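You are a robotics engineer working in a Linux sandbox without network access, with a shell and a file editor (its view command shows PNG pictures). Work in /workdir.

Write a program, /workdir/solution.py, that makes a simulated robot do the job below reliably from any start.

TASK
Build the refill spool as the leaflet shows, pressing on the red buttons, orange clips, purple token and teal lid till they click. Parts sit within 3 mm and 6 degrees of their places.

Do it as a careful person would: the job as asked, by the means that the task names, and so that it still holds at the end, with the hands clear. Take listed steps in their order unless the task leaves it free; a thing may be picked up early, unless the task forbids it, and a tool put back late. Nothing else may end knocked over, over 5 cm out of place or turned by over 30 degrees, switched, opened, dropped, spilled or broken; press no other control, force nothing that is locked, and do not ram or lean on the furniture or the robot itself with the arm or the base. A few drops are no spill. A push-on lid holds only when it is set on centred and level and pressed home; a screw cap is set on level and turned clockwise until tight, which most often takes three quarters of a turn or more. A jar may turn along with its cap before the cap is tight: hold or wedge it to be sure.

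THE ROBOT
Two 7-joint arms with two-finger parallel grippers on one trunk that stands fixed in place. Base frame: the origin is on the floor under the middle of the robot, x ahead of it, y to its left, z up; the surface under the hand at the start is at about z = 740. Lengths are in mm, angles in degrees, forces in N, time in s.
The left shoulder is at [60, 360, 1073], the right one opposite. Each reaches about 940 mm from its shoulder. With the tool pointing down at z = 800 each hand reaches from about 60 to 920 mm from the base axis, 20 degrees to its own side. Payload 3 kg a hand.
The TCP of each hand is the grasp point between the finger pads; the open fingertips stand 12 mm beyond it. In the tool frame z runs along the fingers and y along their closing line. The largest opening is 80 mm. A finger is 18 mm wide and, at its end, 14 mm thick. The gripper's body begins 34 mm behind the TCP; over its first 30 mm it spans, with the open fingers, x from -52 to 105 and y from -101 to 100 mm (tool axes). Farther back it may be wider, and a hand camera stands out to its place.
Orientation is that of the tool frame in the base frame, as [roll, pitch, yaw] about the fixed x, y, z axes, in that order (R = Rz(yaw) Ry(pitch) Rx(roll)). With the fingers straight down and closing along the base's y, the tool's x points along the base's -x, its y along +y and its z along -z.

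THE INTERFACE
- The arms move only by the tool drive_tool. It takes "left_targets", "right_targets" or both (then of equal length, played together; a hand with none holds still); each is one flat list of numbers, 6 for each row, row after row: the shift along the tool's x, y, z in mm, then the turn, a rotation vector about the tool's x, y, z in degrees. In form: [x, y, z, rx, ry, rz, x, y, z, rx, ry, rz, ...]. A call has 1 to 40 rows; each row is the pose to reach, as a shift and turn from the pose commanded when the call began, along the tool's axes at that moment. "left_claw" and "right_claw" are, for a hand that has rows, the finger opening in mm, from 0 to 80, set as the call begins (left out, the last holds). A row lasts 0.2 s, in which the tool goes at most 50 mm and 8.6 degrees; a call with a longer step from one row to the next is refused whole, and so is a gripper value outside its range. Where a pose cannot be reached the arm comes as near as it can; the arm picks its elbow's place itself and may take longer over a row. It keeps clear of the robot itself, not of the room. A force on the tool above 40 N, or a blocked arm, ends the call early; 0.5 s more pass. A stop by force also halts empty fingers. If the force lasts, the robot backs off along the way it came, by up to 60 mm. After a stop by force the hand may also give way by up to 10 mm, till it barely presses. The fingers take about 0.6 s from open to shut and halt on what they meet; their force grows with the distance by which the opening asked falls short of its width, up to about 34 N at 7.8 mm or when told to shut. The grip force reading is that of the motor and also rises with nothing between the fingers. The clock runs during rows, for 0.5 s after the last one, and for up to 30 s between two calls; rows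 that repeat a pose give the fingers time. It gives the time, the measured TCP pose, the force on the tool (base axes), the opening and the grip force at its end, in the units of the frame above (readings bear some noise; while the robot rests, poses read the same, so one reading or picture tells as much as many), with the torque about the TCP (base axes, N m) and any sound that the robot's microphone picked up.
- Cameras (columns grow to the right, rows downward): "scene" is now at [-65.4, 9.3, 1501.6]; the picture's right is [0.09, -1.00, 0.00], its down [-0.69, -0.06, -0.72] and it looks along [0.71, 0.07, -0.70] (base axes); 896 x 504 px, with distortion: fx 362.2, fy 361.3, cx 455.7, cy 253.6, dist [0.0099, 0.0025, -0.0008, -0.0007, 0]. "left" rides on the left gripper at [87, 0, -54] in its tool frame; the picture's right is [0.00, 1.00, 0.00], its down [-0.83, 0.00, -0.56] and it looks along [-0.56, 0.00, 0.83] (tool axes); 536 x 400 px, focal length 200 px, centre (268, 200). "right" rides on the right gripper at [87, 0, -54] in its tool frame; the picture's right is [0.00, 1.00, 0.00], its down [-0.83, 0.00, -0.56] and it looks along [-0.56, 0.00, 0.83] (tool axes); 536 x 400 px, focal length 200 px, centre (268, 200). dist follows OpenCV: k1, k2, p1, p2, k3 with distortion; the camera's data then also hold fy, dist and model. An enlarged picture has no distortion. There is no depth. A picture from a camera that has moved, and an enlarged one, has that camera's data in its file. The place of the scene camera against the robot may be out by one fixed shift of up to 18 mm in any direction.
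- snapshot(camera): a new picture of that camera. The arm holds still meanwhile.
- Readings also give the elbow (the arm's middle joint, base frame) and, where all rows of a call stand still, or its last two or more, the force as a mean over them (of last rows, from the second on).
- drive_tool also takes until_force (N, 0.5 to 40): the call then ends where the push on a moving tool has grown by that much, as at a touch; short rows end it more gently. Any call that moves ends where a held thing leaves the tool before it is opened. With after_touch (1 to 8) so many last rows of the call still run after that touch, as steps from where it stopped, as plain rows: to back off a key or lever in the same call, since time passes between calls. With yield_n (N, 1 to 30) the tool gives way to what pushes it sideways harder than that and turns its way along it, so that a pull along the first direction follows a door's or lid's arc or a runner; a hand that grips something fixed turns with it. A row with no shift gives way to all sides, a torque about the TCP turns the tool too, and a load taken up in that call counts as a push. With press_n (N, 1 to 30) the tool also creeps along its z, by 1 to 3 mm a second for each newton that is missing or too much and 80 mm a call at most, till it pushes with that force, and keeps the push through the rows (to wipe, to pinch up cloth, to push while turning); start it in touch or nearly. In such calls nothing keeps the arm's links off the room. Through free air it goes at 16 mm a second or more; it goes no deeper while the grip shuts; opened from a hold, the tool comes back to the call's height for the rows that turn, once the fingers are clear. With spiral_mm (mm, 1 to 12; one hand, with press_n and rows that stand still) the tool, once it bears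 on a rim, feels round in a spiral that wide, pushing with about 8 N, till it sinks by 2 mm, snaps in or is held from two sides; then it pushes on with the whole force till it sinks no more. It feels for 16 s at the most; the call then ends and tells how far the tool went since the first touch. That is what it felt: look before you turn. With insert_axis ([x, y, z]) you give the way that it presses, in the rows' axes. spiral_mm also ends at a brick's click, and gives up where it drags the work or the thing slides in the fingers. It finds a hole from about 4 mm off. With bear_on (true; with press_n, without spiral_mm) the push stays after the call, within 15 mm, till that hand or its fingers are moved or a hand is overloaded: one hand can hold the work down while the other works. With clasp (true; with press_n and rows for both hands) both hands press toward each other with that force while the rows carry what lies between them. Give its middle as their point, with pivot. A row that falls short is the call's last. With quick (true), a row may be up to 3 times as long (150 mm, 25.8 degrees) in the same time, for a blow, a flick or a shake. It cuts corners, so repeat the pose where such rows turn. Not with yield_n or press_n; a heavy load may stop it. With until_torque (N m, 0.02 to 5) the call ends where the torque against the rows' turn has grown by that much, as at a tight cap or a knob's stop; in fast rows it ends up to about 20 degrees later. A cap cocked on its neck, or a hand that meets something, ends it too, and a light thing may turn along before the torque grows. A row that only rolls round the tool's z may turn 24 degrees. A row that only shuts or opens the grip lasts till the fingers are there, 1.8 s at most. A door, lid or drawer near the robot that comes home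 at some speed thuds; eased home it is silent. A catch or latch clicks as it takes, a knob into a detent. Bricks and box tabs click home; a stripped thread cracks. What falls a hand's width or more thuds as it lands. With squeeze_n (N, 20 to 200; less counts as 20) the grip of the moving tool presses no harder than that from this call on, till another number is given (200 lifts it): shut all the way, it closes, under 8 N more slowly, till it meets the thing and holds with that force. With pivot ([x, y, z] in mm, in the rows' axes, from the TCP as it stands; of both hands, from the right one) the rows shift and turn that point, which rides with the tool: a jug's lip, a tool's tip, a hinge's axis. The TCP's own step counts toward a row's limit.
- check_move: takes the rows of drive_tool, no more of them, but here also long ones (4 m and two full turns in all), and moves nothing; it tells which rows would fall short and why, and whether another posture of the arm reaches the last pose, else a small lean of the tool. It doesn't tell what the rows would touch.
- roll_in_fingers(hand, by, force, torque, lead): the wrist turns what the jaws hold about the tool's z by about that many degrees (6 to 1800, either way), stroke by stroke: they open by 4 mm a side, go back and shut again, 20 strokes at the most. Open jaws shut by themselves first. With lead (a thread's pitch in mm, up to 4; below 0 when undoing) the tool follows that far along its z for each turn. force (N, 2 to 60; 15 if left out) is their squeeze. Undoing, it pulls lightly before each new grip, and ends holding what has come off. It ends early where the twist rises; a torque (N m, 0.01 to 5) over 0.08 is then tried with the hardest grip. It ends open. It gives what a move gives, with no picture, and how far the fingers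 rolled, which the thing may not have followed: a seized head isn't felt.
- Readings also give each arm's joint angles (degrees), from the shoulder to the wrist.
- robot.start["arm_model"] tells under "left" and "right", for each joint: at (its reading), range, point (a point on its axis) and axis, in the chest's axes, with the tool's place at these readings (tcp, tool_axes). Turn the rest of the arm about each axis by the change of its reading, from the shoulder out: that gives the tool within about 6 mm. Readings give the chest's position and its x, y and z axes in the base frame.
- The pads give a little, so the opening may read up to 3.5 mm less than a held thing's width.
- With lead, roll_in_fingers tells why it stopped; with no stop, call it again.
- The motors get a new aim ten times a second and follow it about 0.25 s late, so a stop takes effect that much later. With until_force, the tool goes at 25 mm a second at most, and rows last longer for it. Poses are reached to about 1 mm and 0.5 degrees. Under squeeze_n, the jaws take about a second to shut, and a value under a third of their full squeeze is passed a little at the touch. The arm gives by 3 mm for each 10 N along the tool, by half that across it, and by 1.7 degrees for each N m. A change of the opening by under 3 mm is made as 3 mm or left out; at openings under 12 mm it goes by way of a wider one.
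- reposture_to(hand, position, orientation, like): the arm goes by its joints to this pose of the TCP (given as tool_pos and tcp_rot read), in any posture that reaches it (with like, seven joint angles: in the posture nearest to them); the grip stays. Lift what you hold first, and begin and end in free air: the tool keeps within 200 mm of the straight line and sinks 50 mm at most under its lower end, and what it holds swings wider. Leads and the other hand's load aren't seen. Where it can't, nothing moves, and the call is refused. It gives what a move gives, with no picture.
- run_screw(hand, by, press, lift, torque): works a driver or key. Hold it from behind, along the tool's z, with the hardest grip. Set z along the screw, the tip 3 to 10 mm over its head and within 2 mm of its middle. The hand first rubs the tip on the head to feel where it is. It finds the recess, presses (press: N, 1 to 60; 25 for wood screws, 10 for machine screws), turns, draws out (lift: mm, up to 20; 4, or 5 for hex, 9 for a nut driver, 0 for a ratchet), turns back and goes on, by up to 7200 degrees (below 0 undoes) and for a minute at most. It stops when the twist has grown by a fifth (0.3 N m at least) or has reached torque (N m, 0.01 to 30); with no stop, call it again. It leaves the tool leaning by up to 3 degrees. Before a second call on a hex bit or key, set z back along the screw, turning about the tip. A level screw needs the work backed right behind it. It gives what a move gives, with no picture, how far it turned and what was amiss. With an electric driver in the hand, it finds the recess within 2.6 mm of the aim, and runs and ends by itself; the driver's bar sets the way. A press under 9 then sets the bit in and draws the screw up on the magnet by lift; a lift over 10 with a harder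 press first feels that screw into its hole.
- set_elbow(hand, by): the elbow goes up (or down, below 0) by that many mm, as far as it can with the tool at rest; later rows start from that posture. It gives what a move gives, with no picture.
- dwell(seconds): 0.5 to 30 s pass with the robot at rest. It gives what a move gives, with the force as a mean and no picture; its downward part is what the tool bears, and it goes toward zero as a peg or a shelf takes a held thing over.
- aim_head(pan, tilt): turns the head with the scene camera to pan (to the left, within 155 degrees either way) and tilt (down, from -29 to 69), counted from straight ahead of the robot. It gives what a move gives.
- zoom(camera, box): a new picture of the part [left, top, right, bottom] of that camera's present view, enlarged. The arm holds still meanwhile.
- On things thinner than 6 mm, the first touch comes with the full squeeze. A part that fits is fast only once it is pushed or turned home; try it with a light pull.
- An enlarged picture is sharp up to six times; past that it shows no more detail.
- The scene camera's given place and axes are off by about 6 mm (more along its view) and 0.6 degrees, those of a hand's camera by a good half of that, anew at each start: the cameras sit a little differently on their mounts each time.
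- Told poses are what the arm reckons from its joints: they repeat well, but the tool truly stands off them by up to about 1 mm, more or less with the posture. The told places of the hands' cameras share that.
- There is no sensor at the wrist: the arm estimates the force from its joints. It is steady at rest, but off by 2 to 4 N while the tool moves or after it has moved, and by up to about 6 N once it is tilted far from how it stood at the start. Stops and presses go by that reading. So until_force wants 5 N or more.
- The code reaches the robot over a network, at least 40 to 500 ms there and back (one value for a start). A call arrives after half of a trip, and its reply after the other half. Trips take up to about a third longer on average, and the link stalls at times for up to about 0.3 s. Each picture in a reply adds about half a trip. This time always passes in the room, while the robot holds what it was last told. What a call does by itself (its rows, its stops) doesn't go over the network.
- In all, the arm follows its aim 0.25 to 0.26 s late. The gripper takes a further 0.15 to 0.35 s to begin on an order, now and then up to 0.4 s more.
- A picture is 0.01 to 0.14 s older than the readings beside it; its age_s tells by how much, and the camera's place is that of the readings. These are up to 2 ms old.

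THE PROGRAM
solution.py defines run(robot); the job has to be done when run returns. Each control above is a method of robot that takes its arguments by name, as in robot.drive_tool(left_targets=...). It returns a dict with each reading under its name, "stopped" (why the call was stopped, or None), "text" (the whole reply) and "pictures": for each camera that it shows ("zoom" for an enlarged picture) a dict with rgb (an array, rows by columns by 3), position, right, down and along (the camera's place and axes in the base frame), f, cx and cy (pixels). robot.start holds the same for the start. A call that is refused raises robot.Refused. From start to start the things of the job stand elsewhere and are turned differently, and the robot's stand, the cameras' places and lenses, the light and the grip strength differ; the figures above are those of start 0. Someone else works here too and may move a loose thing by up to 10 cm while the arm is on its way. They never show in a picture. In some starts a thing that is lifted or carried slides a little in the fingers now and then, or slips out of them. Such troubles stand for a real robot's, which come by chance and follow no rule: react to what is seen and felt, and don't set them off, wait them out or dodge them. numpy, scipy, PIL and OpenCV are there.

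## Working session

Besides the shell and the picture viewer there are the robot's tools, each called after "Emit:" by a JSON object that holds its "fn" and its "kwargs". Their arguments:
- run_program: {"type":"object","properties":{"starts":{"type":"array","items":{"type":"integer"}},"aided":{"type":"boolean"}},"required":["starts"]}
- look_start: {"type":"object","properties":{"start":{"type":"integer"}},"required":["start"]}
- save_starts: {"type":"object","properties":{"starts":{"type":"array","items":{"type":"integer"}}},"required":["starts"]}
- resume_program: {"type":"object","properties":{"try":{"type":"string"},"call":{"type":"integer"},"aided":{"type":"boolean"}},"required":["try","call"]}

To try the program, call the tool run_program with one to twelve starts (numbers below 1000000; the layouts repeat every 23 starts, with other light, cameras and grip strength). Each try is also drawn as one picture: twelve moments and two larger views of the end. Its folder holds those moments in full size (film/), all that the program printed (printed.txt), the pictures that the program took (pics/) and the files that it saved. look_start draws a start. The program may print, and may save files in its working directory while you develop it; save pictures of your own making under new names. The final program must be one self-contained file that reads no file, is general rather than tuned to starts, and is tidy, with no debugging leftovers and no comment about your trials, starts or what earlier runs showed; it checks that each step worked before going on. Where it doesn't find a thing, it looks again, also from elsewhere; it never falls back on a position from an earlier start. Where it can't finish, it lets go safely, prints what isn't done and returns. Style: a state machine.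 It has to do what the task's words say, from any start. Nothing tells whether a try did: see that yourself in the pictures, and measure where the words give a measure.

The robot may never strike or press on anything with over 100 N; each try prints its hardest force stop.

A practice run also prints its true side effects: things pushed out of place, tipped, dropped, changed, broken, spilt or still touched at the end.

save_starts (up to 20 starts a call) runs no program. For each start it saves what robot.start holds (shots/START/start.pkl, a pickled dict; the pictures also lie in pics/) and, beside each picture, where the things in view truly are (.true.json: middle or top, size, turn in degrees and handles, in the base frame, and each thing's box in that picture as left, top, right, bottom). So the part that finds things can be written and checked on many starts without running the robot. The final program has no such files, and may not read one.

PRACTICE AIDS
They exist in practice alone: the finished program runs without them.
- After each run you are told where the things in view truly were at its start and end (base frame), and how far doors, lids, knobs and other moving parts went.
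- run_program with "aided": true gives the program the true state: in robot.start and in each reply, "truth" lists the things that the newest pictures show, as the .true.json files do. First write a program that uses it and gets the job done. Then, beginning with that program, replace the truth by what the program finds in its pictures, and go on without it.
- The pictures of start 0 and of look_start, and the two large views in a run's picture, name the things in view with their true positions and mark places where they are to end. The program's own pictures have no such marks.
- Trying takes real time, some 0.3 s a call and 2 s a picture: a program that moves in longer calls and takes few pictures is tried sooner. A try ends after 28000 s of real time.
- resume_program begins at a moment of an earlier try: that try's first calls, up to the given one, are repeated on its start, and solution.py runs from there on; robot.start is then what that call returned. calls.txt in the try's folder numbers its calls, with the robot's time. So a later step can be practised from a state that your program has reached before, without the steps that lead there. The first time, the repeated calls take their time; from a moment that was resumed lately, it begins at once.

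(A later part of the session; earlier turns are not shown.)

```bash
cd /workdir && cut -c1-230 runs/008_start0/log.txt | sed -n '1,125p'
```

```text
== measure #0 t0 
    #1 t3 l n10  [ 379.1  550.3 1000.6] yaw179.9 F [-0.1 -2.1 -0.4] w 80.0 el1389 
    #2 t6 r n9  [ 381.  -550.   999.8] yaw-180.0 F [-0.1  1.5 -0.5] w 80.0 el1391 
    #3 zoom scene [234, 174, 467, 305]
    #4 zoom scene [433, 182, 680, 321]
  locate: post flange q1.00 [786.86  95.11 753.29 -65.73] d [-15.13  -1.52  13.29  -0.  ] (0.0s)
  locate: collar flange q0.76 [ 759.05 -140.43  754.01  280.92] d [-15.45   2.81  14.01  -0.  ] (0.1s)
  calibrate: [ 14.54  -2.03 -13.37   0.    -0.08   0.1 ] q0.76 [array([801.26,  94.6 , 740.  , -65.8 ]), array([ 773.62, -140.98,  740.  ,  280.84])] (0.0s)
  refine: collar flange q0.76 [ 773.62 -140.98  740.    280.85    0.      0.  ] d [ 0.   -0.    0.    0.01  0.    0.  ] (0.0s)
  take_stock: flan(774,-141,281) coil(879,330,-2) slee(702,507,0) lid(913,-297,-15) cart(757,349,0) butt(626,-53,0) butt(587,110,0) butt(634,84,0) butt(644,5,0) toke(752,-321,0) clip(608,-212,98) clip(613,-252,81) stav(731,249,289
  map_table: 384 tops [400.] (0.1s)
    #5 t16 r n10 {'right_claw': 0.0} [ 680.2 -299.8  910.1] yaw179.9 F [-0.6 -1.3 -0.8] w 0.0 el1328 
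    #6 t18 r n4  [ 679.6 -300.7  782. ] yaw179.9 F [ 0.4  0.6 -0.5] w 0.0 el1270 
    #7 t22 r n28 {'until_force': 8} [ 680.  -299.7  751.7] yaw179.9 F [ 0.4  1.5 -0.3] w 0.0 el1252 stopped in row 19 (right hand): the force on the tool changed by as much as was asked; the commanded pose now lies on the row's li
    #8 t23 r n13 {'until_force': 8} [ 679.9 -299.6  751.7] yaw179.9 F [ 0.7  1.5 -0.2] w 0.0 el1252 stopped in row 3 (right hand): the force on the tool changed by as much as was asked; the commanded pose now lies on the row's lin
    #9 t24 r n2  [ 679.3 -299.9  781.5] yaw179.9 F [-2.   0.  -0.5] w 0.0 el1270 
    #10 t26 r n4 {'right_claw': 80.0} [ 679.8 -300.3  901.3] yaw179.9 F [-0.3 -1.1  0.3] w 80.0 el1326 
    #11 t27 r n2  [ 680.7 -299.9  909.5] yaw179.9 F [ 0.  -0.7 -1.2] w 80.0 el1328 
    #12 t29 r n10  [ 380.5 -549.9  999.6] yaw-180.0 F [-0.1  0.4 -1.7] w 80.0 el1391 
  feel_table: 739.70 (0.2s)
    #13 t32 l n14  [732.2 118.3 920.3] yaw160.1 F [-0.7  0.3  0.6] w 80.0 el1270 
    #14 zoom left [157, 96, 380, 263]
  locate: post flange q1.00 [797.09  93.75 737.47 -65.53] d [-4.17 -0.85 -2.23  0.27] (0.0s)
    #15 t36 l n11  [772.   64.1 869.3] yaw-129.7 F [-0.8  0.3 -0.7] w 80.0 el1185 
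    #16 zoom left [151, 92, 383, 264]
  locate: post flange q1.00 [796.33  93.8  737.61 -65.59] d [-0.76  0.05 -2.09 -0.06] (0.0s)
    #17 t38 l n11  [772.7 101.9 869.5] yaw160.2 F [-1.  -0.6 -1.1] w 80.0 el1205 
    #18 t39 l n2  [772.7 101.9 849.7] yaw160.4 F [-0.3 -0.8  0. ] w 80.0 el1196 
    #19 zoom left [135, 72, 400, 270]
  locate: post flange q1.00 [797.34  93.09 737.1  -65.56] d [ 1.01 -0.71 -2.6   0.03] (0.0s)
    #20 t40 l n2  [772.9 101.9 869.6] yaw160.4 F [ 0.3 -1.2 -1.8] w 80.0 el1205 
    #21 t43 l n11  [797.3 131.8 869.3] yaw90.3 F [-0.9 -0.8 -2.2] w 80.0 el1182 
    #22 zoom left [153, 92, 384, 265]
  locate: post flange q0.99 [797.12  91.97 737.31 -65.51] d [-0.22 -1.13 -2.39  0.05] (0.0s)
  calibrate: [ 87.91   0.82 -56.25  -0.05  -0.39   0.56] q0.97 [array([796.35,  92.83, 739.7 , -66.23])] (0.0s)
    #23 t44 l n2  [797.6 131.6 909.9] yaw90.5 F [ 0.6 -0.2 -1.8] w 80.0 el1198 
    #24 t48 l n15  [380.1 550.1 998.9] yaw180.0 F [-0.3 -1.6 -1.3] w 80.0 el1393 
    #25 t52 r n13  [ 704.7 -162.8  920. ] yaw-163.0 F [ 0.6  0.5 -0.6] w 80.0 el1301 
    #26 zoom right [157, 95, 380, 262]
  locate: collar flange q0.84 [ 763.49 -145.4   751.35  280.94] d [-10.13  -4.42  11.65   0.08] (0.1s)
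    #27 t56 r n11  [ 760.6 -183.1  870. ] yaw-93.1 F [-0.2  0.5 -0.7] w 80.0 el1239 
    #28 zoom right [150, 89, 383, 263]
  locate: collar flange q0.81 [ 768.4  -148.36  750.71  280.91] d [ 4.91 -2.96 11.01 -0.02] (0.1s)
    #29 t59 r n11  [ 745.6 -155.3  869.8] yaw-163.1 F [-0.1  0.2 -1.2] w 80.0 el1250 
    #30 t60 r n2  [ 744.6 -155.2  849.2] yaw-162.9 F [ 0.1 -0.3  0.8] w 80.0 el1241 
    #31 zoom right [134, 71, 400, 270]
  locate: collar flange q0.84 [ 763.27 -145.76  750.5   280.95] d [-5.14  2.59 10.8   0.03] (0.1s)
    #32 t61 r n2  [ 744.7 -155.3  869.8] yaw-162.9 F [-0.7  0.2 -1.8] w 80.0 el1250 
    #33 t64 r n11  [ 740.6 -115.5  869.4] yaw127.0 F [-0.6  0.5 -0.2] w 80.0 el1241 
    #34 zoom right [152, 90, 384, 264]
  locate: collar flange q0.80 [ 764.26 -139.82  750.55  281.01] d [ 1.    5.94 10.85  0.06] (0.1s)
  calibrate: [ 80.95   1.66 -44.06   0.39  -0.22   0.17] q0.77 [array([ 767.86, -143.35,  739.7 ,  280.72])] (0.0s)
    #35 t65 r n2  [ 739.9 -115.   909.5] yaw127.1 F [-0.7  0.4 -1.2] w 80.0 el1258 
    #36 t68 r n14  [ 381.  -550.5 1000. ] yaw-179.9 F [-0.4  1.4 -2.6] w 80.0 el1383 
  calibrate: [ 9.43 -1.42 -9.84 -0.14  0.04  0.26] q0.77 [array([796.35,  92.83, 739.7 , -66.23]), array([ 767.86, -143.35,  739.7 ,  280.72])] (0.0s)
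== survey #36 t68 
    #37 zoom scene [234, 174, 467, 305]
    #38 zoom scene [433, 182, 680, 321]
  locate: spool q1.00 [796.4   92.67 739.7  -66.01] d [ 0.05 -0.15  0.    0.22] (0.0s)
  refine: collar flange q0.76 [ 767.88 -143.34  739.7   280.66    0.      0.  ] d [ 0.02  0.    0.   -0.06  0.    0.  ] (0.0s)
  take_stock: flan(768,-143,281) coil(875,329,-2) slee(699,507,0) lid(907,-300,-14) cart(758,350,0) butt(639,3,0) butt(621,-55,0) butt(582,109,0) butt(629,82,0) toke(746,-324,0) clip(607,-255,81) clip(602,-214,98) stav(691,403,286
  map_table: 399 tops [400.] (0.1s)
== plan #38 t68 
  best_site: [710.    60.   739.7  -66.23] (1.4s)
  plan: State.PICK lock button [638.56   2.96 739.7    0.  ] right grip(255,0,0) lean 0 -> [590.  -15.  739.7   0. ] seat=False cost 0.0 (1.7s)
== pick #38 t68 lock button
    #39 t80 r n15 {'right_claw': 31.0} [637.2   3.5 869.6] yaw-105.2 F [-1.2  1.4 -0.5] w 30.7 el1276 
    #40 t80 r n2  [638.1   2.6 828.3] yaw-104.7 F [0.1 0.5 0.2] w 30.7 el1256 
    #41 zoom right [220, 161, 310, 228]
  locate: lock button q1.00 [638.22   1.73 739.7    0.  ] d [-0.34 -1.24  0.    0.  ] (0.0s)
    #42 t82 r n3  [638.4   1.5 779.6] yaw-104.6 F [ 0.2  1.4 -0.8] w 30.7 el1230 
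    #43 t84 r n7 {'until_force': 8} [637.8   1.4 753.8] yaw-104.6 F [-1.3 -0.4  0.1] w 30.7 el1215 
    #44 t85 r n1 {'right_claw': 0.0} [637.8   1.3 753.8] yaw-105.1 F [-1.1  0.2  0.3] w 14.2 el1215 
== set_down #44 t85 lock button
  stance_to_put: [589.86 -15.5  763.8  254.9    0.1 ] held [-0.55  0.   14.1 ] (0.0s)
    #45 t86 r n2  [637.9   1.4 769.3] yaw-105.2 F [ 0.8  0.2 -1. ] w 14.2 el1224 
    #46 t87 r n3  [590.1 -15.2 769.5] yaw-105.2 F [ 0.1 -0.1 -0.8] w 13.9 el1257 
    #47 t88 r n2  [590.1 -15.4 763.7] yaw-105.2 F [-0.9  0.   0. ] w 13.9 el1253 
    #48 zoom right [219, 253, 309, 320]
  refine: lock button q0.38 [590.04 -15.22 749.59  -0.1    0.     0.  ] d [-0.19 -0.32 -0.01  0.    0.    0.  ] (0.0s)
  stance_to_put: [589.86 -15.5  753.8  254.9    0.1 ] held [-0.55  0.   14.1 ] (0.0s)
    #49 t90 r n6 {'until_force': 8} [589.5 -15.3 754. ] yaw-105.2 F [-0.7 -0.5  2.4] w 13.9 el1248 
    #50 t91 r n1 {'right_claw': 25.0} [589.7 -15.4 753. ] yaw-105.2 F [-1.1 -0.2  0.7] w 24.9 el1247 
    #51 t92 r n3  [589.6 -15.6 792.9] yaw-105.1 F [ 0.1 -0.2 -0.8] w 24.9 el1271 
== survey #51 t92 lock button
    #52 t94 r n4  [589.7 -15.2 909.1] yaw-105.2 F [ 0.1  0.9 -1.2] w 24.9 el1323 
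    #53 t97 r n14  [ 380.5 -550.8  999.9] yaw179.9 F [-0.5 -1.  -0.2] w 24.9 el1384 
    #54 zoom scene [234, 174, 467, 305]
    #55 zoom scene [433, 182, 680, 321]
  locate: spool q1.00 [796.3   92.56 739.7  -66.  ] d [-0.05 -0.26  0.    0.23] (0.0s)
  refine: collar flange q0.76 [ 767.73 -143.4   739.7   280.66    0.      0.  ] d [-0.15 -0.06  0.   -0.    0.    0.  ] (0.0s)
  refine: refill coil q0.71 [875.5  328.79 739.7   -2.14   0.     0.  ] d [0.04 0.12 0.   0.01 0.   0.  ] (0.0s)
  refine: drier sleeve q1.00 [698.61 506.49 739.7    0.     0.     0.  ] d [ 0.02 -0.05  0.    0.    0.    0.  ] (0.0s)
  refine: vented lid q0.91 [ 906.6  -299.64  739.7   -14.94    0.      0.  ] d [-0.32 -0.    0.   -0.48  0.    0.  ] (0.0s)
  refine: silica gel cartridge q0.77 [757.99 349.82 739.7    0.     0.     0.  ] d [-0.01 -0.04  0.    0.    0.    0.  ] (0.0s)
  refine: lock button q1.00 [585.54 -12.56 739.7   -0.1    0.     0.  ] d [-4.1   2.24  0.    0.    0.    0.  ] (0.0s)
  refine: lock button q1.00 [620.78 -55.19 739.7    0.     0.     0.  ] d [-0.04 -0.11  0.    0.    0.    0.  ] (0.0s)
  refine: lock button q1.00 [582.22 109.23 739.7    0.     0.     0.  ] d [ 0.01 -0.1   0.    0.    0.    0.  ] (0.0s)
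  refine: lock button q1.00 [629.29  82.29 739.7    0.     0.     0.  ] d [-0.02 -0.12  0.    0.    0.    0.  ] (0.0s)
  refine: purple token q0.80 [ 745.72 -323.53  739.7     0.      0.      0.  ] d [-0.22  0.11  0.    0.    0.    0.  ] (0.0s)
  refine: strand clip q1.00 [ 606.47 -254.68  739.7    80.66    0.      0.  ] d [-0.14 -0.04  0.   -0.07  0.    0.  ] (0.0s)
  refine: strand clip q1.00 [ 601.65 -214.11  739.7    98.12    0.      0.  ] d [-0.09 -0.05  0.   -0.01  0.    0.  ] (0.0s)
  refine: hub stave q1.00 [690.54 402.91 739.7  286.21   0.     0.  ] d [-0.   -0.03  0.    0.03  0.    0.  ] (0.0s)
  refine: hub stave q1.00 [726.61 247.48 739.7  289.09   0.     0.  ] d [-0.01  0.02  0.   -0.02  0.    0.  ] (0.0s)
  refine: hub stave q0.95 [659.09 312.   739.7  270.91   0.     0.  ] d [-0.01 -0.02  0.   -0.06  0.    0.  ] (0.0s)
  refine: hub stave q1.00 [636.99 253.83 739.7  262.77   0.     0.  ] d [ 0.03  0.05  0.   -0.06  0.    0.  ] (0.0s)
  take_stock: flan(768,-143,281) coil(876,329,-2) slee(699,506,0) lid(907,-300,-15) cart(758,350,0) butt(586,-13,-0) butt(621,-55,0) butt(582,109,0) butt(629,82,0) toke(746,-324,0) clip(606,-255,81) clip(602,-214,98) stav(691,403,
  map_table: 400 tops [400.] (0.1s)
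== plan #55 t97 lock button
  plan: State.PICK lock button [629.29  82.29 739.7    0.  ] right grip(270,0,0) lean 0 -> [605.  150.  739.7   0. ] seat=False cost 0.0 (0.4s)
== pick #55 t97 lock button
    #56 t103 r n17 {'right_claw': 31.0} [629.4  82.4 870.4] yaw-90.0 F [-0.7 -0.9 -0.8] w 31.0 el1245 
    #57 t104 r n2  [628.8  82.8 828.9] yaw-90.0 F [-1.  -0.2 -0.2] w 31.0 el1225 
    #58 zoom right [221, 160, 310, 227]
  locate: lock button q1.00 [628.72  81.33 739.7    0.  ] d [-0.57 -0.96  0.    0.  ] (0.0s)
    #59 t106 r n3  [628.2  81.4 779.6] yaw-90.0 F [-1.2  1.4 -0.7] w 31.0 el1199 
    #60 t108 r n7 {'until_force': 8} [628.5  81.6 753.9] yaw-90.0 F [ 0.6 -0.8 -0.6] w 31.0 el1182 
    #61 t109 r n1 {'right_claw': 0.0} [628.4  81.6 753.8] yaw-90.0 F [ 0.5 -0.8 -0.6] w 14.2 el1182 
== set_down #61 t109 lock button
  stance_to_put: [605.   150.27 763.8  -90.     0.1 ] held [ 0.25  0.   14.1 ] (0.0s)
    #62 t110 r n3  [628.4  80.9 791.7] yaw-90.0 F [-0.2  0.   0. ] w 14.2 el1206 
    #63 t111 r n4  [605.3 150.1 791.7] yaw-90.0 F [ 0.2 -0.8 -0.5] w 14.2 el1178 
    #64 t112 r n2  [605.3 150.3 763.9] yaw-90.0 F [-1.7 -0.2 -0.1] w 14.2 el1160 
    #65 zoom right [219, 252, 309, 319]
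  refine: lock button q0.78 [605.4  150.16 749.57   0.     0.     0.  ] d [ 0.08  0.13 -0.23  0.    0.    0.  ] (0.0s)
```

```bash
cd /workdir && cut -c1-230 runs/008_start0/log.txt | sed -n '125,400p' | grep -v "zoom\|take_stock\|map_table" | grep -v "refine: \(coll\|refill\|drier\|vent\|silica\|lock\|purple\|strand\)" | tail -75
```

```text
    #122 t198 l n33 {'until_force': 10} [726.6  22.1 820.9] yaw-159.0 F [ 0.  -0.8 -1. ] w 15.7 el1191 stopped in row 14 (left hand): the force on the tool changed by as much as was asked; the commanded pose now lies on the row's 
    #123 t204 l n23 {'until_force': 10} [727.7  23.  779.5] yaw-159.0 F [-2.8  0.2  7. ] w 15.7 el1166 
== press #123 t204 hub stave
    #124 t205 l n1 {'left_claw': 25.0} [727.6  23.  779.3] yaw-159.0 F [ 0.  -0.8  0.2] w 24.6 el1166 
    #125 t206 l n3  [727.7  22.7 816.9] yaw-159.0 F [ 0.2 -0.9 -1.4] w 24.6 el1189 
== check #125 t206 hub stave
    #126 t208 l n3  [727.4  22.2 870.3] yaw-159.0 F [-0.2 -0.4 -1.1] w 24.6 el1215 
    #127 t209 l n3  [649.7  36.4 909.6] yaw-159.4 F [-0.2  0.  -1. ] w 24.6 el1296 
  locate: spool q1.00 [712.28  59.05 739.7  -66.67] d [1.3  0.36 0.   0.34] (0.0s)
== survey #128 t209 hub stave
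    #129 t213 l n15  [380.  550.1 999.5] yaw-180.0 F [-0.3 -1.  -1. ] w 24.6 el1392 
  locate: spool q1.00 [712.38  59.63 739.7  -66.36] d [0.1  0.58 0.   0.31] (0.0s)
  refine: hub stave q1.00 [690.62 402.77 739.7  286.21   0.     0.  ] d [ 0.04 -0.09  0.    0.03  0.    0.  ] (0.0s)
  refine: hub stave q1.00 [726.68 247.34 739.7  289.09   0.     0.  ] d [ 0.05 -0.08  0.    0.02  0.    0.  ] (0.0s)
== plan #131 t213 hub stave
  plan: State.PICK hub stave [726.68 247.34 739.7  289.09] left grip(90,-1,0) lean 0 -> [749.01  74.89 742.7   23.33] seat=True cost 3.9 (0.0s)
== pick #131 t213 hub stave
    #132 t219 l n23 {'left_claw': 31.0} [726.8 248.1 869.5] yaw18.9 F [-0.6 -0.7 -0.9] w 30.7 el1279 
    #133 t220 l n2  [726.8 248.  851. ] yaw19.0 F [ 0.6 -1.  -0.5] w 30.7 el1271 
  locate: hub stave q0.78 [727.05 247.11 739.7  288.88] d [ 0.37 -0.23  0.   -0.21] (0.1s)
    #135 t221 l n2  [727.1 248.1 813. ] yaw19.0 F [-0.6 -1.3  0. ] w 30.7 el1252 
    #136 t223 l n10 {'until_force': 8} [727.  247.6 775.5] yaw19.0 F [ 0.  -2.2 -0.6] w 30.7 el1231 
    #137 t224 l n1 {'left_claw': 0.0} [727.2 247.5 775.7] yaw19.0 F [-0.2 -0.2 -0.4] w 15.7 el1232 
== fit #137 t224 hub stave
  stance_to_put: [748.35  74.9  882.7  113.45   0.4 ] held [-0.52  0.6  36.  ] (0.0s)
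    #138 t226 l n5  [726.6 247.3 882.7] yaw19.1 F [ 0.7 -0.7 -2.1] w 15.7 el1286 
    #139 t229 l n14  [748.7  74.3 882.8] yaw113.3 F [-0.6 -0.5 -1.6] w 15.7 el1223 
    #140 t230 l n2  [748.6  74.6 882.7] yaw113.2 F [-0.6 -0.5 -1.5] w 15.4 el1224 
  refine: hub stave q0.62 [749.09  76.69 846.78  19.45   0.08  -0.18] d [-0.17  2.1   0.08 -3.63  0.    0.  ] (0.0s)
  locate: spool q0.92 [712.3   59.84 739.7  -66.6 ] d [0.03 0.79 0.   0.07] (0.0s)
  stance_to_put: [748.67  73.61 778.62 117.15   0.4 ] held [ 1.48  1.27 35.93] (0.0s)
    #143 t232 l n2  [748.8  73.5 841.9] yaw117.3 F [-0.6 -0.4 -0.5] w 15.4 el1204 
    #144 t235 l n33 {'until_force': 10} [748.2  74.4 820.5] yaw117.3 F [ 1.3 -1.1  0.4] w 15.4 el1194 stopped in row 14 (left hand): the force on the tool changed by as much as was asked; the commanded pose now lies on the row's l
    #145 t240 l n22 {'until_force': 10} [748.5  74.3 779.5] yaw117.1 F [-2.  -0.6  5. ] w 15.4 el1168 
== press #145 t240 hub stave
    #146 t242 l n1 {'left_claw': 25.0} [748.4  74.6 779.5] yaw117.1 F [ 0.1 -0.4 -0.7] w 25.5 el1169 
    #147 t243 l n3  [748.5  74.7 816.8] yaw117.2 F [-0.3 -0.8 -2. ] w 25.5 el1192 
== check #147 t243 hub stave
    #148 t244 l n3  [748.3  73.3 869.9] yaw117.1 F [ 1.  -1.  -2.8] w 25.5 el1218 
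    #149 t245 l n3  [682.1 118.1 909.5] yaw117.1 F [ 0.6 -1.4 -2.5] w 25.5 el1301 
  locate: spool q0.96 [711.95  59.43 739.7  -66.8 ] d [-0.35 -0.41  0.   -0.2 ] (0.0s)
== survey #150 t245 hub stave
    #151 t249 l n13  [380.6 549.3 999.8] yaw-180.0 F [-1.4 -0.6 -1.6] w 25.5 el1383 
  locate: spool q0.96 [712.69  59.2  739.7  -66.53] d [ 0.74 -0.23  0.    0.27] (0.0s)
  refine: hub stave q1.00 [690.55 402.86 739.7  286.15   0.     0.  ] d [-0.08  0.09  0.   -0.05  0.    0.  ] (0.0s)
== plan #153 t249 hub stave
  plan: State.PICK hub stave [690.55 402.86 739.7  286.15] left grip(-90,-1,0) lean 0 -> [696.2   96.19 742.7  113.2 ] seat=True cost 5.5 (0.0s)
== pick #153 t249 hub stave
    #154 t253 l n10 {'left_claw': 31.0} [689.7 404.4 871. ] yaw-164.1 F [ 0.7 -1.2 -1.1] w 30.4 el1304 
    #155 t255 l n2  [690.  403.1 851.3] yaw-164.1 F [ 0.2  0.4 -0.4] w 30.4 el1295 
  locate: hub stave q0.75 [689.19 402.8  739.7  286.36] d [-1.36 -0.06  0.    0.2 ] (0.1s)
    #157 t256 l n2  [689.5 403.5 812.2] yaw-163.5 F [-0.8  0.1 -0.5] w 30.4 el1276 
    #158 t258 l n10 {'until_force': 8} [689.2 403.  775.7] yaw-163.6 F [ 0.2 -1.6 -0.9] w 30.4 el1256 
    #159 t260 l n1 {'left_claw': 0.0} [689.2 403.1 775.8] yaw-163.6 F [ 0.2 -1.3 -0.7] w 15.7 el1256 
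== fit #159 t260 hub stave
  stance_to_put: [696.34  95.6  882.8   23.24   0.1 ] held [ 0.04 -0.6  36.1 ] (0.0s)
    #160 t261 l n5  [688.7 404.  882.8] yaw-163.6 F [-0.4 -0.3 -2.4] w 15.7 el1310 
    #161 t267 l n25  [696.7  95.3 882.7] yaw23.6 F [ 0.3  1.  -0.4] w 15.7 el1274 
  refine: hub stave q0.60 [698.67  96.43 846.59 115.82   0.13  -0.05] d [ 2.09  0.46 -0.01  2.26  0.    0.  ] (0.0s)
  locate: spool q0.93 [711.96  58.48 739.7  -66.83] d [ 0.01 -0.94  0.   -0.03] (0.0s)
  stance_to_put: [694.24  94.3  778.81  20.95   0.1 ] held [ 2.13 -0.18 36.11] (0.0s)
    #164 t268 l n2  [694.2  94.2 841.4] yaw21.2 F [ 0.1 -1.6 -0.7] w 15.7 el1257 
    #165 t272 l n33 {'until_force': 10} [694.3  94.5 815.2] yaw21.3 F [-1.  -0.1  0.4] w 15.7 el1243 stopped in row 17 (left hand): the force on the tool changed by as much as was asked; the commanded pose now lies on the row's li
    #166 t277 l n20 {'until_force': 10} [694.9  94.9 780. ] yaw21.1 F [-0.6 -0.7  0.2] w 15.7 el1224 stopped in row 20 (left hand): the force on the tool changed by as much as was asked; the commanded pose now lies on the row's li
    #167 t278 l n2 {'until_force': 10} [694.6  94.9 779.8] yaw21.1 F [-2.9  0.8  6.1] w 15.7 el1224 
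== press #167 t278 hub stave
    #168 t280 l n1 {'left_claw': 25.0} [694.6  94.8 779.8] yaw21.0 F [-0.4 -1.4 -0.7] w 24.6 el1224 
    #169 t281 l n3  [694.1  94.2 816.9] yaw21.0 F [-0.2 -2.1 -1.2] w 24.6 el1244 
== check #169 t281 hub stave
    #170 t282 l n3  [694.   94.3 870.2] yaw21.0 F [ 0.7 -0.3 -2.5] w 24.6 el1270 
    #171 t283 l n3  [773.   81.4 908.9] yaw21.0 F [-0.6 -0.1 -1. ] w 24.6 el1207 
  locate: spool q0.94 [710.94  59.45 739.7  -66.64] d [-1.02  0.97  0.    0.19] (0.1s)
== survey #172 t283 hub stave
    #173 t289 l n23  [379.8 550.9 999.3] yaw-180.0 F [ 0.6 -2.4 -1.7] w 24.6 el1393 
  locate: spool q0.97 [711.    59.29 739.7  -66.37] d [ 0.06 -0.16  0.    0.27] (0.1s)
```

```bash
cd /workdir && ls && wc -l src/* dev/* && cat src/10_basics.py src/20_parts.py
```

```text
dev
pics
runs
shots
solution.py
src
start0
     91 src/10_basics.py
    194 src/20_parts.py
    313 src/30_vision.py
    176 src/40_arm.py
    197 src/50_bench.py
    297 src/60_job.py
     72 dev/ba1.py
     31 dev/ba2.py
     35 dev/ba3.py
     46 dev/base0.py
     12 dev/build.py
      0 dev/cals0.pkl
    653 dev/cams_collar.pkl
   1468 dev/cams_post.pkl
     18 dev/exp_park.py
     13 dev/lib.py
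     37 dev/meas.py
     12 dev/mont.py
     30 dev/ov.py
     26 dev/t1.py
     16 dev/t2.py
     24 dev/t3.py
     10 dev/t_mask.py
     38 dev/t_plan.py
     35 dev/t_scene.py
     85 dev/wrap.py
   3929 total
"""Build the refill spool as its leaflet shows.

A state machine takes the parts in the leaflet's order. Each part is found with the
scene camera, measured with a hand camera, carried to the spool, felt into its place,
pressed where it has to click, and checked. Lengths are in mm, angles in degrees.
"""
from dataclasses import dataclass, field
from enum import Enum, auto
from itertools import product

import cv2
import numpy as np
from scipy.spatial.transform import Rotation

UP = np.array([0.0, 0.0, 1.0])
WORK_AREA = np.array([[500, -480], [1050, 660]])    # corners of what the hands can get at


class Setback(Exception):
    """Something did not go as planned; the job looks again and makes a new plan."""


# ---------------------------------------------------------------- geometry

def vec(*values):
    return np.array(values, float)


def norm(vectors):
    return np.linalg.norm(vectors, axis=-1)


def heading(angle):
    return vec(np.cos(np.radians(angle)), np.sin(np.radians(angle)), 0)


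def bearing(vector):
    return np.degrees(np.arctan2(vector[1], vector[0]))


def wrap(angle, period=360):
    return (angle + period / 2) % period - period / 2


def spin(yaw):
    cos, sin, _ = heading(yaw)
    return np.array([[cos, -sin, 0], [sin, cos, 0], [0, 0, 1]])


def turn(rotvec):
    return cv2.Rodrigues(np.radians(np.asarray(rotvec, float)))[0]


def turn_between(first, second):
    return Rotation.from_matrix(first.T @ second).as_rotvec(degrees=True)


def pose(x, y, z, yaw=0.0):
    """A part's pose: the middle of its underside, its yaw, and its tilt about x and y."""
    return vec(x, y, z, yaw, 0, 0)


def place(points, at):
    """Points of a part's own frame in the base frame."""
    return points @ (turn([at[4], at[5], 0]) @ spin(at[3])).T + at[:3]


def compose(at, relative):
    return pose(*(at[:3] + spin(at[3]) @ relative[:3]), at[3] + relative[3])


def tool_axes(yaw, lean=0.0):
    """Fingers down, camera toward yaw; a lean swings the fingers toward the camera's side."""
    return spin(yaw) @ np.diag([1.0, -1.0, -1.0]) @ turn([0, lean, 0])


def adjust(misses, values, prior, spread, scale):
    """Robust least squares: the values, within about spread of prior, that miss the least."""
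    free = np.flatnonzero(spread)
    pull = 1 / np.asarray(spread, float)[free] ** 2
    values = values.copy()
    for _ in range(4):
        miss = misses(values)
        slope = np.column_stack([(misses(values + step) - miss) * 1e3
                                 for step in np.eye(len(values))[free] / 1e3])
        weighted = slope.T / (scale ** 2 + miss ** 2)
        values[free] -= np.linalg.solve(weighted @ slope + np.diag(pull),
                                        weighted @ miss + pull * (values - prior)[free])
    return values


# ---------------------------------------------------------------- the parts

# Weights of red, green and blue under which an edge of that colour is a step of about 1.
TINTS = {
    "white": vec(1, 0, 0) / 60,
    "dark": vec(0, 0, -1) / 30,
    "black": vec(-1, -1, -1) / 60,
    "red": vec(2, -1, -1) / 80,
    "orange": vec(1, 0, -1) / 40,
    "teal": vec(-1, 4, -3) / 90,
    "purple": vec(1, -2, 1) / 60,
}
QUARTERS = (0, 90, 180, 270)
DIAGONALS = (45, 135, 225, 315)
ALL_ROUND = tuple(range(0, 360, 15))


def ring(radius, z=0.0, count=48):
    return np.array([radius * heading(a) + z * UP for a in np.arange(count) * 360 / count])


def turned(*profile):
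    return np.vstack([ring(radius, z) for radius, z in profile])


def block(xs, ys, zs):
    return np.array(list(product(xs, ys, zs)), float)


def mark(tint, points, outward, hole):
    """Rows of a point on a level edge, the way in which its tint falls there, and the tint."""
    return np.c_[points, -outward if hole else outward, np.tile(TINTS[tint], (len(points), 1))]


def round_mark(tint, radius, centre, count, hole=False):
    return mark(tint, ring(radius, 0, count) + centre, ring(1, 0, count), hole)


def box_mark(tint, length, width, centre, yaw=0.0, hole=False):
    outward = np.repeat(ring(1, 0, 4), 6, axis=0)
    along = np.cross(UP, outward) * np.tile(np.linspace(-0.75, 0.75, 6), 4)[:, None]
    points = (outward + along) * (length / 2, width / 2, 0)
    return mark(tint, points @ spin(yaw).T + centre, outward @ spin(yaw).T, hole)


@dataclass(frozen=True)
class Grip:
    """A way to hold a part, in its own frame; the fingers close square to yaw."""
    yaw: float
    width: float
    tips: float
    x: float = 0.0
    y: float = 0.0


def wall_grips(angles, radius, width, tips):
    return [Grip(angle + side, width, tips, *(radius * heading(angle))[:2])
            for angle in angles for side in (-90, 90)]


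@dataclass(eq=False)
class Kind:
    name: str
    colours: tuple
    solids: list              # convex pieces, as their corners
    columns: list             # (x, y, radius, top) of upright cylinders that cover it
    grips: list
    entry: float              # height over its seat at which it meets what guides it
    outline: str = None       # tint of its outline, where that is sharp
    marks: list = field(default_factory=list)
    symmetry: float = 0       # turn after which it looks the same; 0 if it is round
    oblong: bool = False      # whether its outline shows how it is turned
    release: float = 0        # height over its seat at which the fingers have to let go
    clicks: bool = False

    def __post_init__(self):
        corners = np.vstack(self.solids)
        self.height = corners[:, 2].max()
        self.radius = norm(corners[:, :2]).max()
        self.marks = np.vstack([np.empty((0, 9)), *self.marks])


def stave_piece(first, last):
    return np.array([radius * heading(angle) + (-40, 0, z) for radius in (33, 47)
                     for angle in np.linspace(first, last, 3) for z in (0, 45.8)])


PLATE = turned((88, 0), (88, 3))
PLATE_MARKS = [round_mark("white", 87.9, 2.45 * UP, 96)] + [
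    round_mark("white", 6.1, 66 * heading(a) + 3 * UP, 16, hole=True) for a in DIAGONALS]
BETWEEN_PINS = [angle + off for angle in DIAGONALS for off in (0, -15, 15)]

BASE = Kind(
    "post flange", ("white",),
    solids=[PLATE] + [block((37, 43), (-7, 7), (3, 62)) @ spin(a) for a in QUARTERS],
    columns=[(0, 0, 88, 3)] + [(*(40 * heading(a))[:2], 7, 62) for a in QUARTERS],
    marks=PLATE_MARKS + [round_mark("white", 25.75, 3 * UP, 24, hole=True)],
    grips=wall_grips(QUARTERS, 40, 6, 28), symmetry=90, entry=0)
STAVE = Kind(
    "hub stave", ("dark",), outline="dark",
    solids=[stave_piece(a, a + 14.2) for a in np.arange(5) * 14.2 - 35.5],
    columns=[(*(40 * heading(a) - (40, 0, 0))[:2], 7.5, 46) for a in range(-28, 29, 8)],
    marks=[box_mark("black", 6.6, 14.6, 46 * UP)] * 2,
    grips=[Grip(side, 15, 24, -0.6) for side in (-90, 90)], symmetry=360, oblong=True, entry=59)
COIL = Kind(
    "refill coil", ("purple", "white"), outline="purple",
    solids=[turned((77.6, 0), (77.6, 44))], columns=[(0, 0, 78, 44)],
    marks=[round_mark("purple", 50, 44 * UP, 96, hole=True)] + [
        box_mark("white", 26, 8, 64 * heading(a) + 44 * UP, a)[np.r_[6:12, 18:24]]
        for a in DIAGONALS],
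    grips=wall_grips(BETWEEN_PINS, 62.7, 30.5, 26), symmetry=90, entry=46, release=22)
COLLAR = Kind(
    "collar flange", ("white",),
    solids=[PLATE, turned((29, 3), (29, 16))], columns=[(0, 0, 88, 3), (0, 0, 29, 16)],
    marks=PLATE_MARKS + [
        round_mark("white", 3.4, 40 * heading(a) + 3 * UP, 8, hole=True) for a in QUARTERS] + [
        box_mark("orange", 15.5, 27, vec(x, 0, 3)) for x in (-73, 73)] + [
        box_mark("orange", 13.5, 25, vec(x, 0, 3), hole=True) for x in (-73, 73)] + [
        round_mark("white", 13, vec(0, -70, 3), 16, hole=True),
        round_mark("white", 12, vec(0, -70, 3), 16)],
    grips=[Grip(a, 58, 5) for a in BETWEEN_PINS], symmetry=360, entry=13)
BUTTON = Kind(
    "lock button", ("red",), outline="red",
    solids=[turned((7.5, 0), (7.5, 11), (5.5, 13))], columns=[(0, 0, 7.5, 13)],
    grips=[Grip(a, 15, 2.5) for a in ALL_ROUND], entry=10, clicks=True)
SLEEVE = Kind(
    "drier sleeve", ("teal",), outline="teal",
    solids=[turned((25.2, 0), (25.2, 53)), turned((28, 53), (28, 61.3), (27.3, 62))],
    columns=[(0, 0, 28, 62)],
    grips=[Grip(a, 56, 48) for a in ALL_ROUND], entry=52.5)
CARTRIDGE = Kind(
    "silica gel cartridge", ("orange", "white"), outline="orange",
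    solids=[turned((21.5, 0), (21.5, 41), (20.8, 41.7)), turned((7, 41), (7, 52), (6, 53))],
    columns=[(0, 0, 21.5, 42), (0, 0, 7, 53)],
    grips=[Grip(a, 14, 43.5) for a in ALL_ROUND], entry=59, release=17)
LID = Kind(
    "vented lid", ("teal",), outline="teal",
    solids=[turned((28, 5), (28, 12), (27, 13))], columns=[(0, 0, 28, 13)],
    marks=[round_mark("teal", 1.9, 9 * heading(a) + 13 * UP, 6, hole=True)
           for a in range(0, 360, 60)],
    grips=[Grip(a, 56, 5.5) for a in ALL_ROUND], symmetry=60, entry=5, clicks=True)
TOKEN = Kind(
    "purple token", ("purple",), outline="purple",
    solids=[turned((11, 0), (11, 9), (10, 10))], columns=[(0, 0, 11, 10)],
    grips=[Grip(a, 22, 2.5) for a in ALL_ROUND], entry=6, clicks=True)
CLIP = Kind(
    "strand clip", ("orange",), outline="red",
    solids=[block((-5.8, 5.8), (-11.8, 11.8), (0.2, 12.8))],
    columns=[(0, y, 7.5, 13) for y in (-6, 0, 6)],
    grips=[Grip(a, 12 if a % 180 else 24, 2.5) for a in QUARTERS],
    symmetry=180, oblong=True, entry=6, clicks=True)

# The leaflet's steps: each kind with its seats, in the frame of the post flange.
LEAFLET = [
    (STAVE, [pose(*(40 * heading(a))[:2], 3, a) for a in QUARTERS]),
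    (COIL, [pose(0, 0, 3)]),
    (COLLAR, [pose(0, 0, 49)]),
    (BUTTON, [pose(*(40 * heading(a))[:2], 52) for a in QUARTERS]),
    (SLEEVE, [pose(0, 0, 12.5)]),
    (CARTRIDGE, [pose(0, 0, 15.5)]),
    (LID, [pose(0, 0, 69.5)]),
    (TOKEN, [pose(0, -70, 52)]),
    (CLIP, [pose(-73, 0, 52), pose(73, 0, 52)]),
]


@dataclass(eq=False)
class Part:
    kind: Kind
    at: np.ndarray

    def solids(self):
        return [place(solid, self.at) for solid in self.kind.solids]

    def columns(self):
        own = np.array(self.kind.columns, float)
        tops = place(own[:, [0, 1, 3]], self.at)
        return np.c_[tops[:, :2], own[:, 2], tops[:, 2]]


def assembly(fitted):
    """The post flange with the parts that are fitted to it, as one kind to look for."""
    parts = [Part(BASE, pose(0, 0, 0))] + fitted
    kinds = [part.kind for part in parts]
    marks = [np.c_[place(part.kind.marks[:, :3], part.at),
                   part.kind.marks[:, 3:6] @ spin(part.at[3]).T, part.kind.marks[:, 6:]]
             for part in parts if part.kind in (BASE, COLLAR)]
    pins = [turned((3, 49), (3, 60.7), (1.7, 62))[::3] + 40 * heading(a) for a in QUARTERS]
    pins_stand_out = COIL in kinds and COLLAR not in kinds
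    return Kind("spool", ("white",), solids=pins, outline="white" if pins_stand_out else None,
                columns=np.vstack([part.columns() for part in parts]), marks=marks,
                grips=[], entry=0, symmetry=360 if COLLAR in kinds else 90)
```

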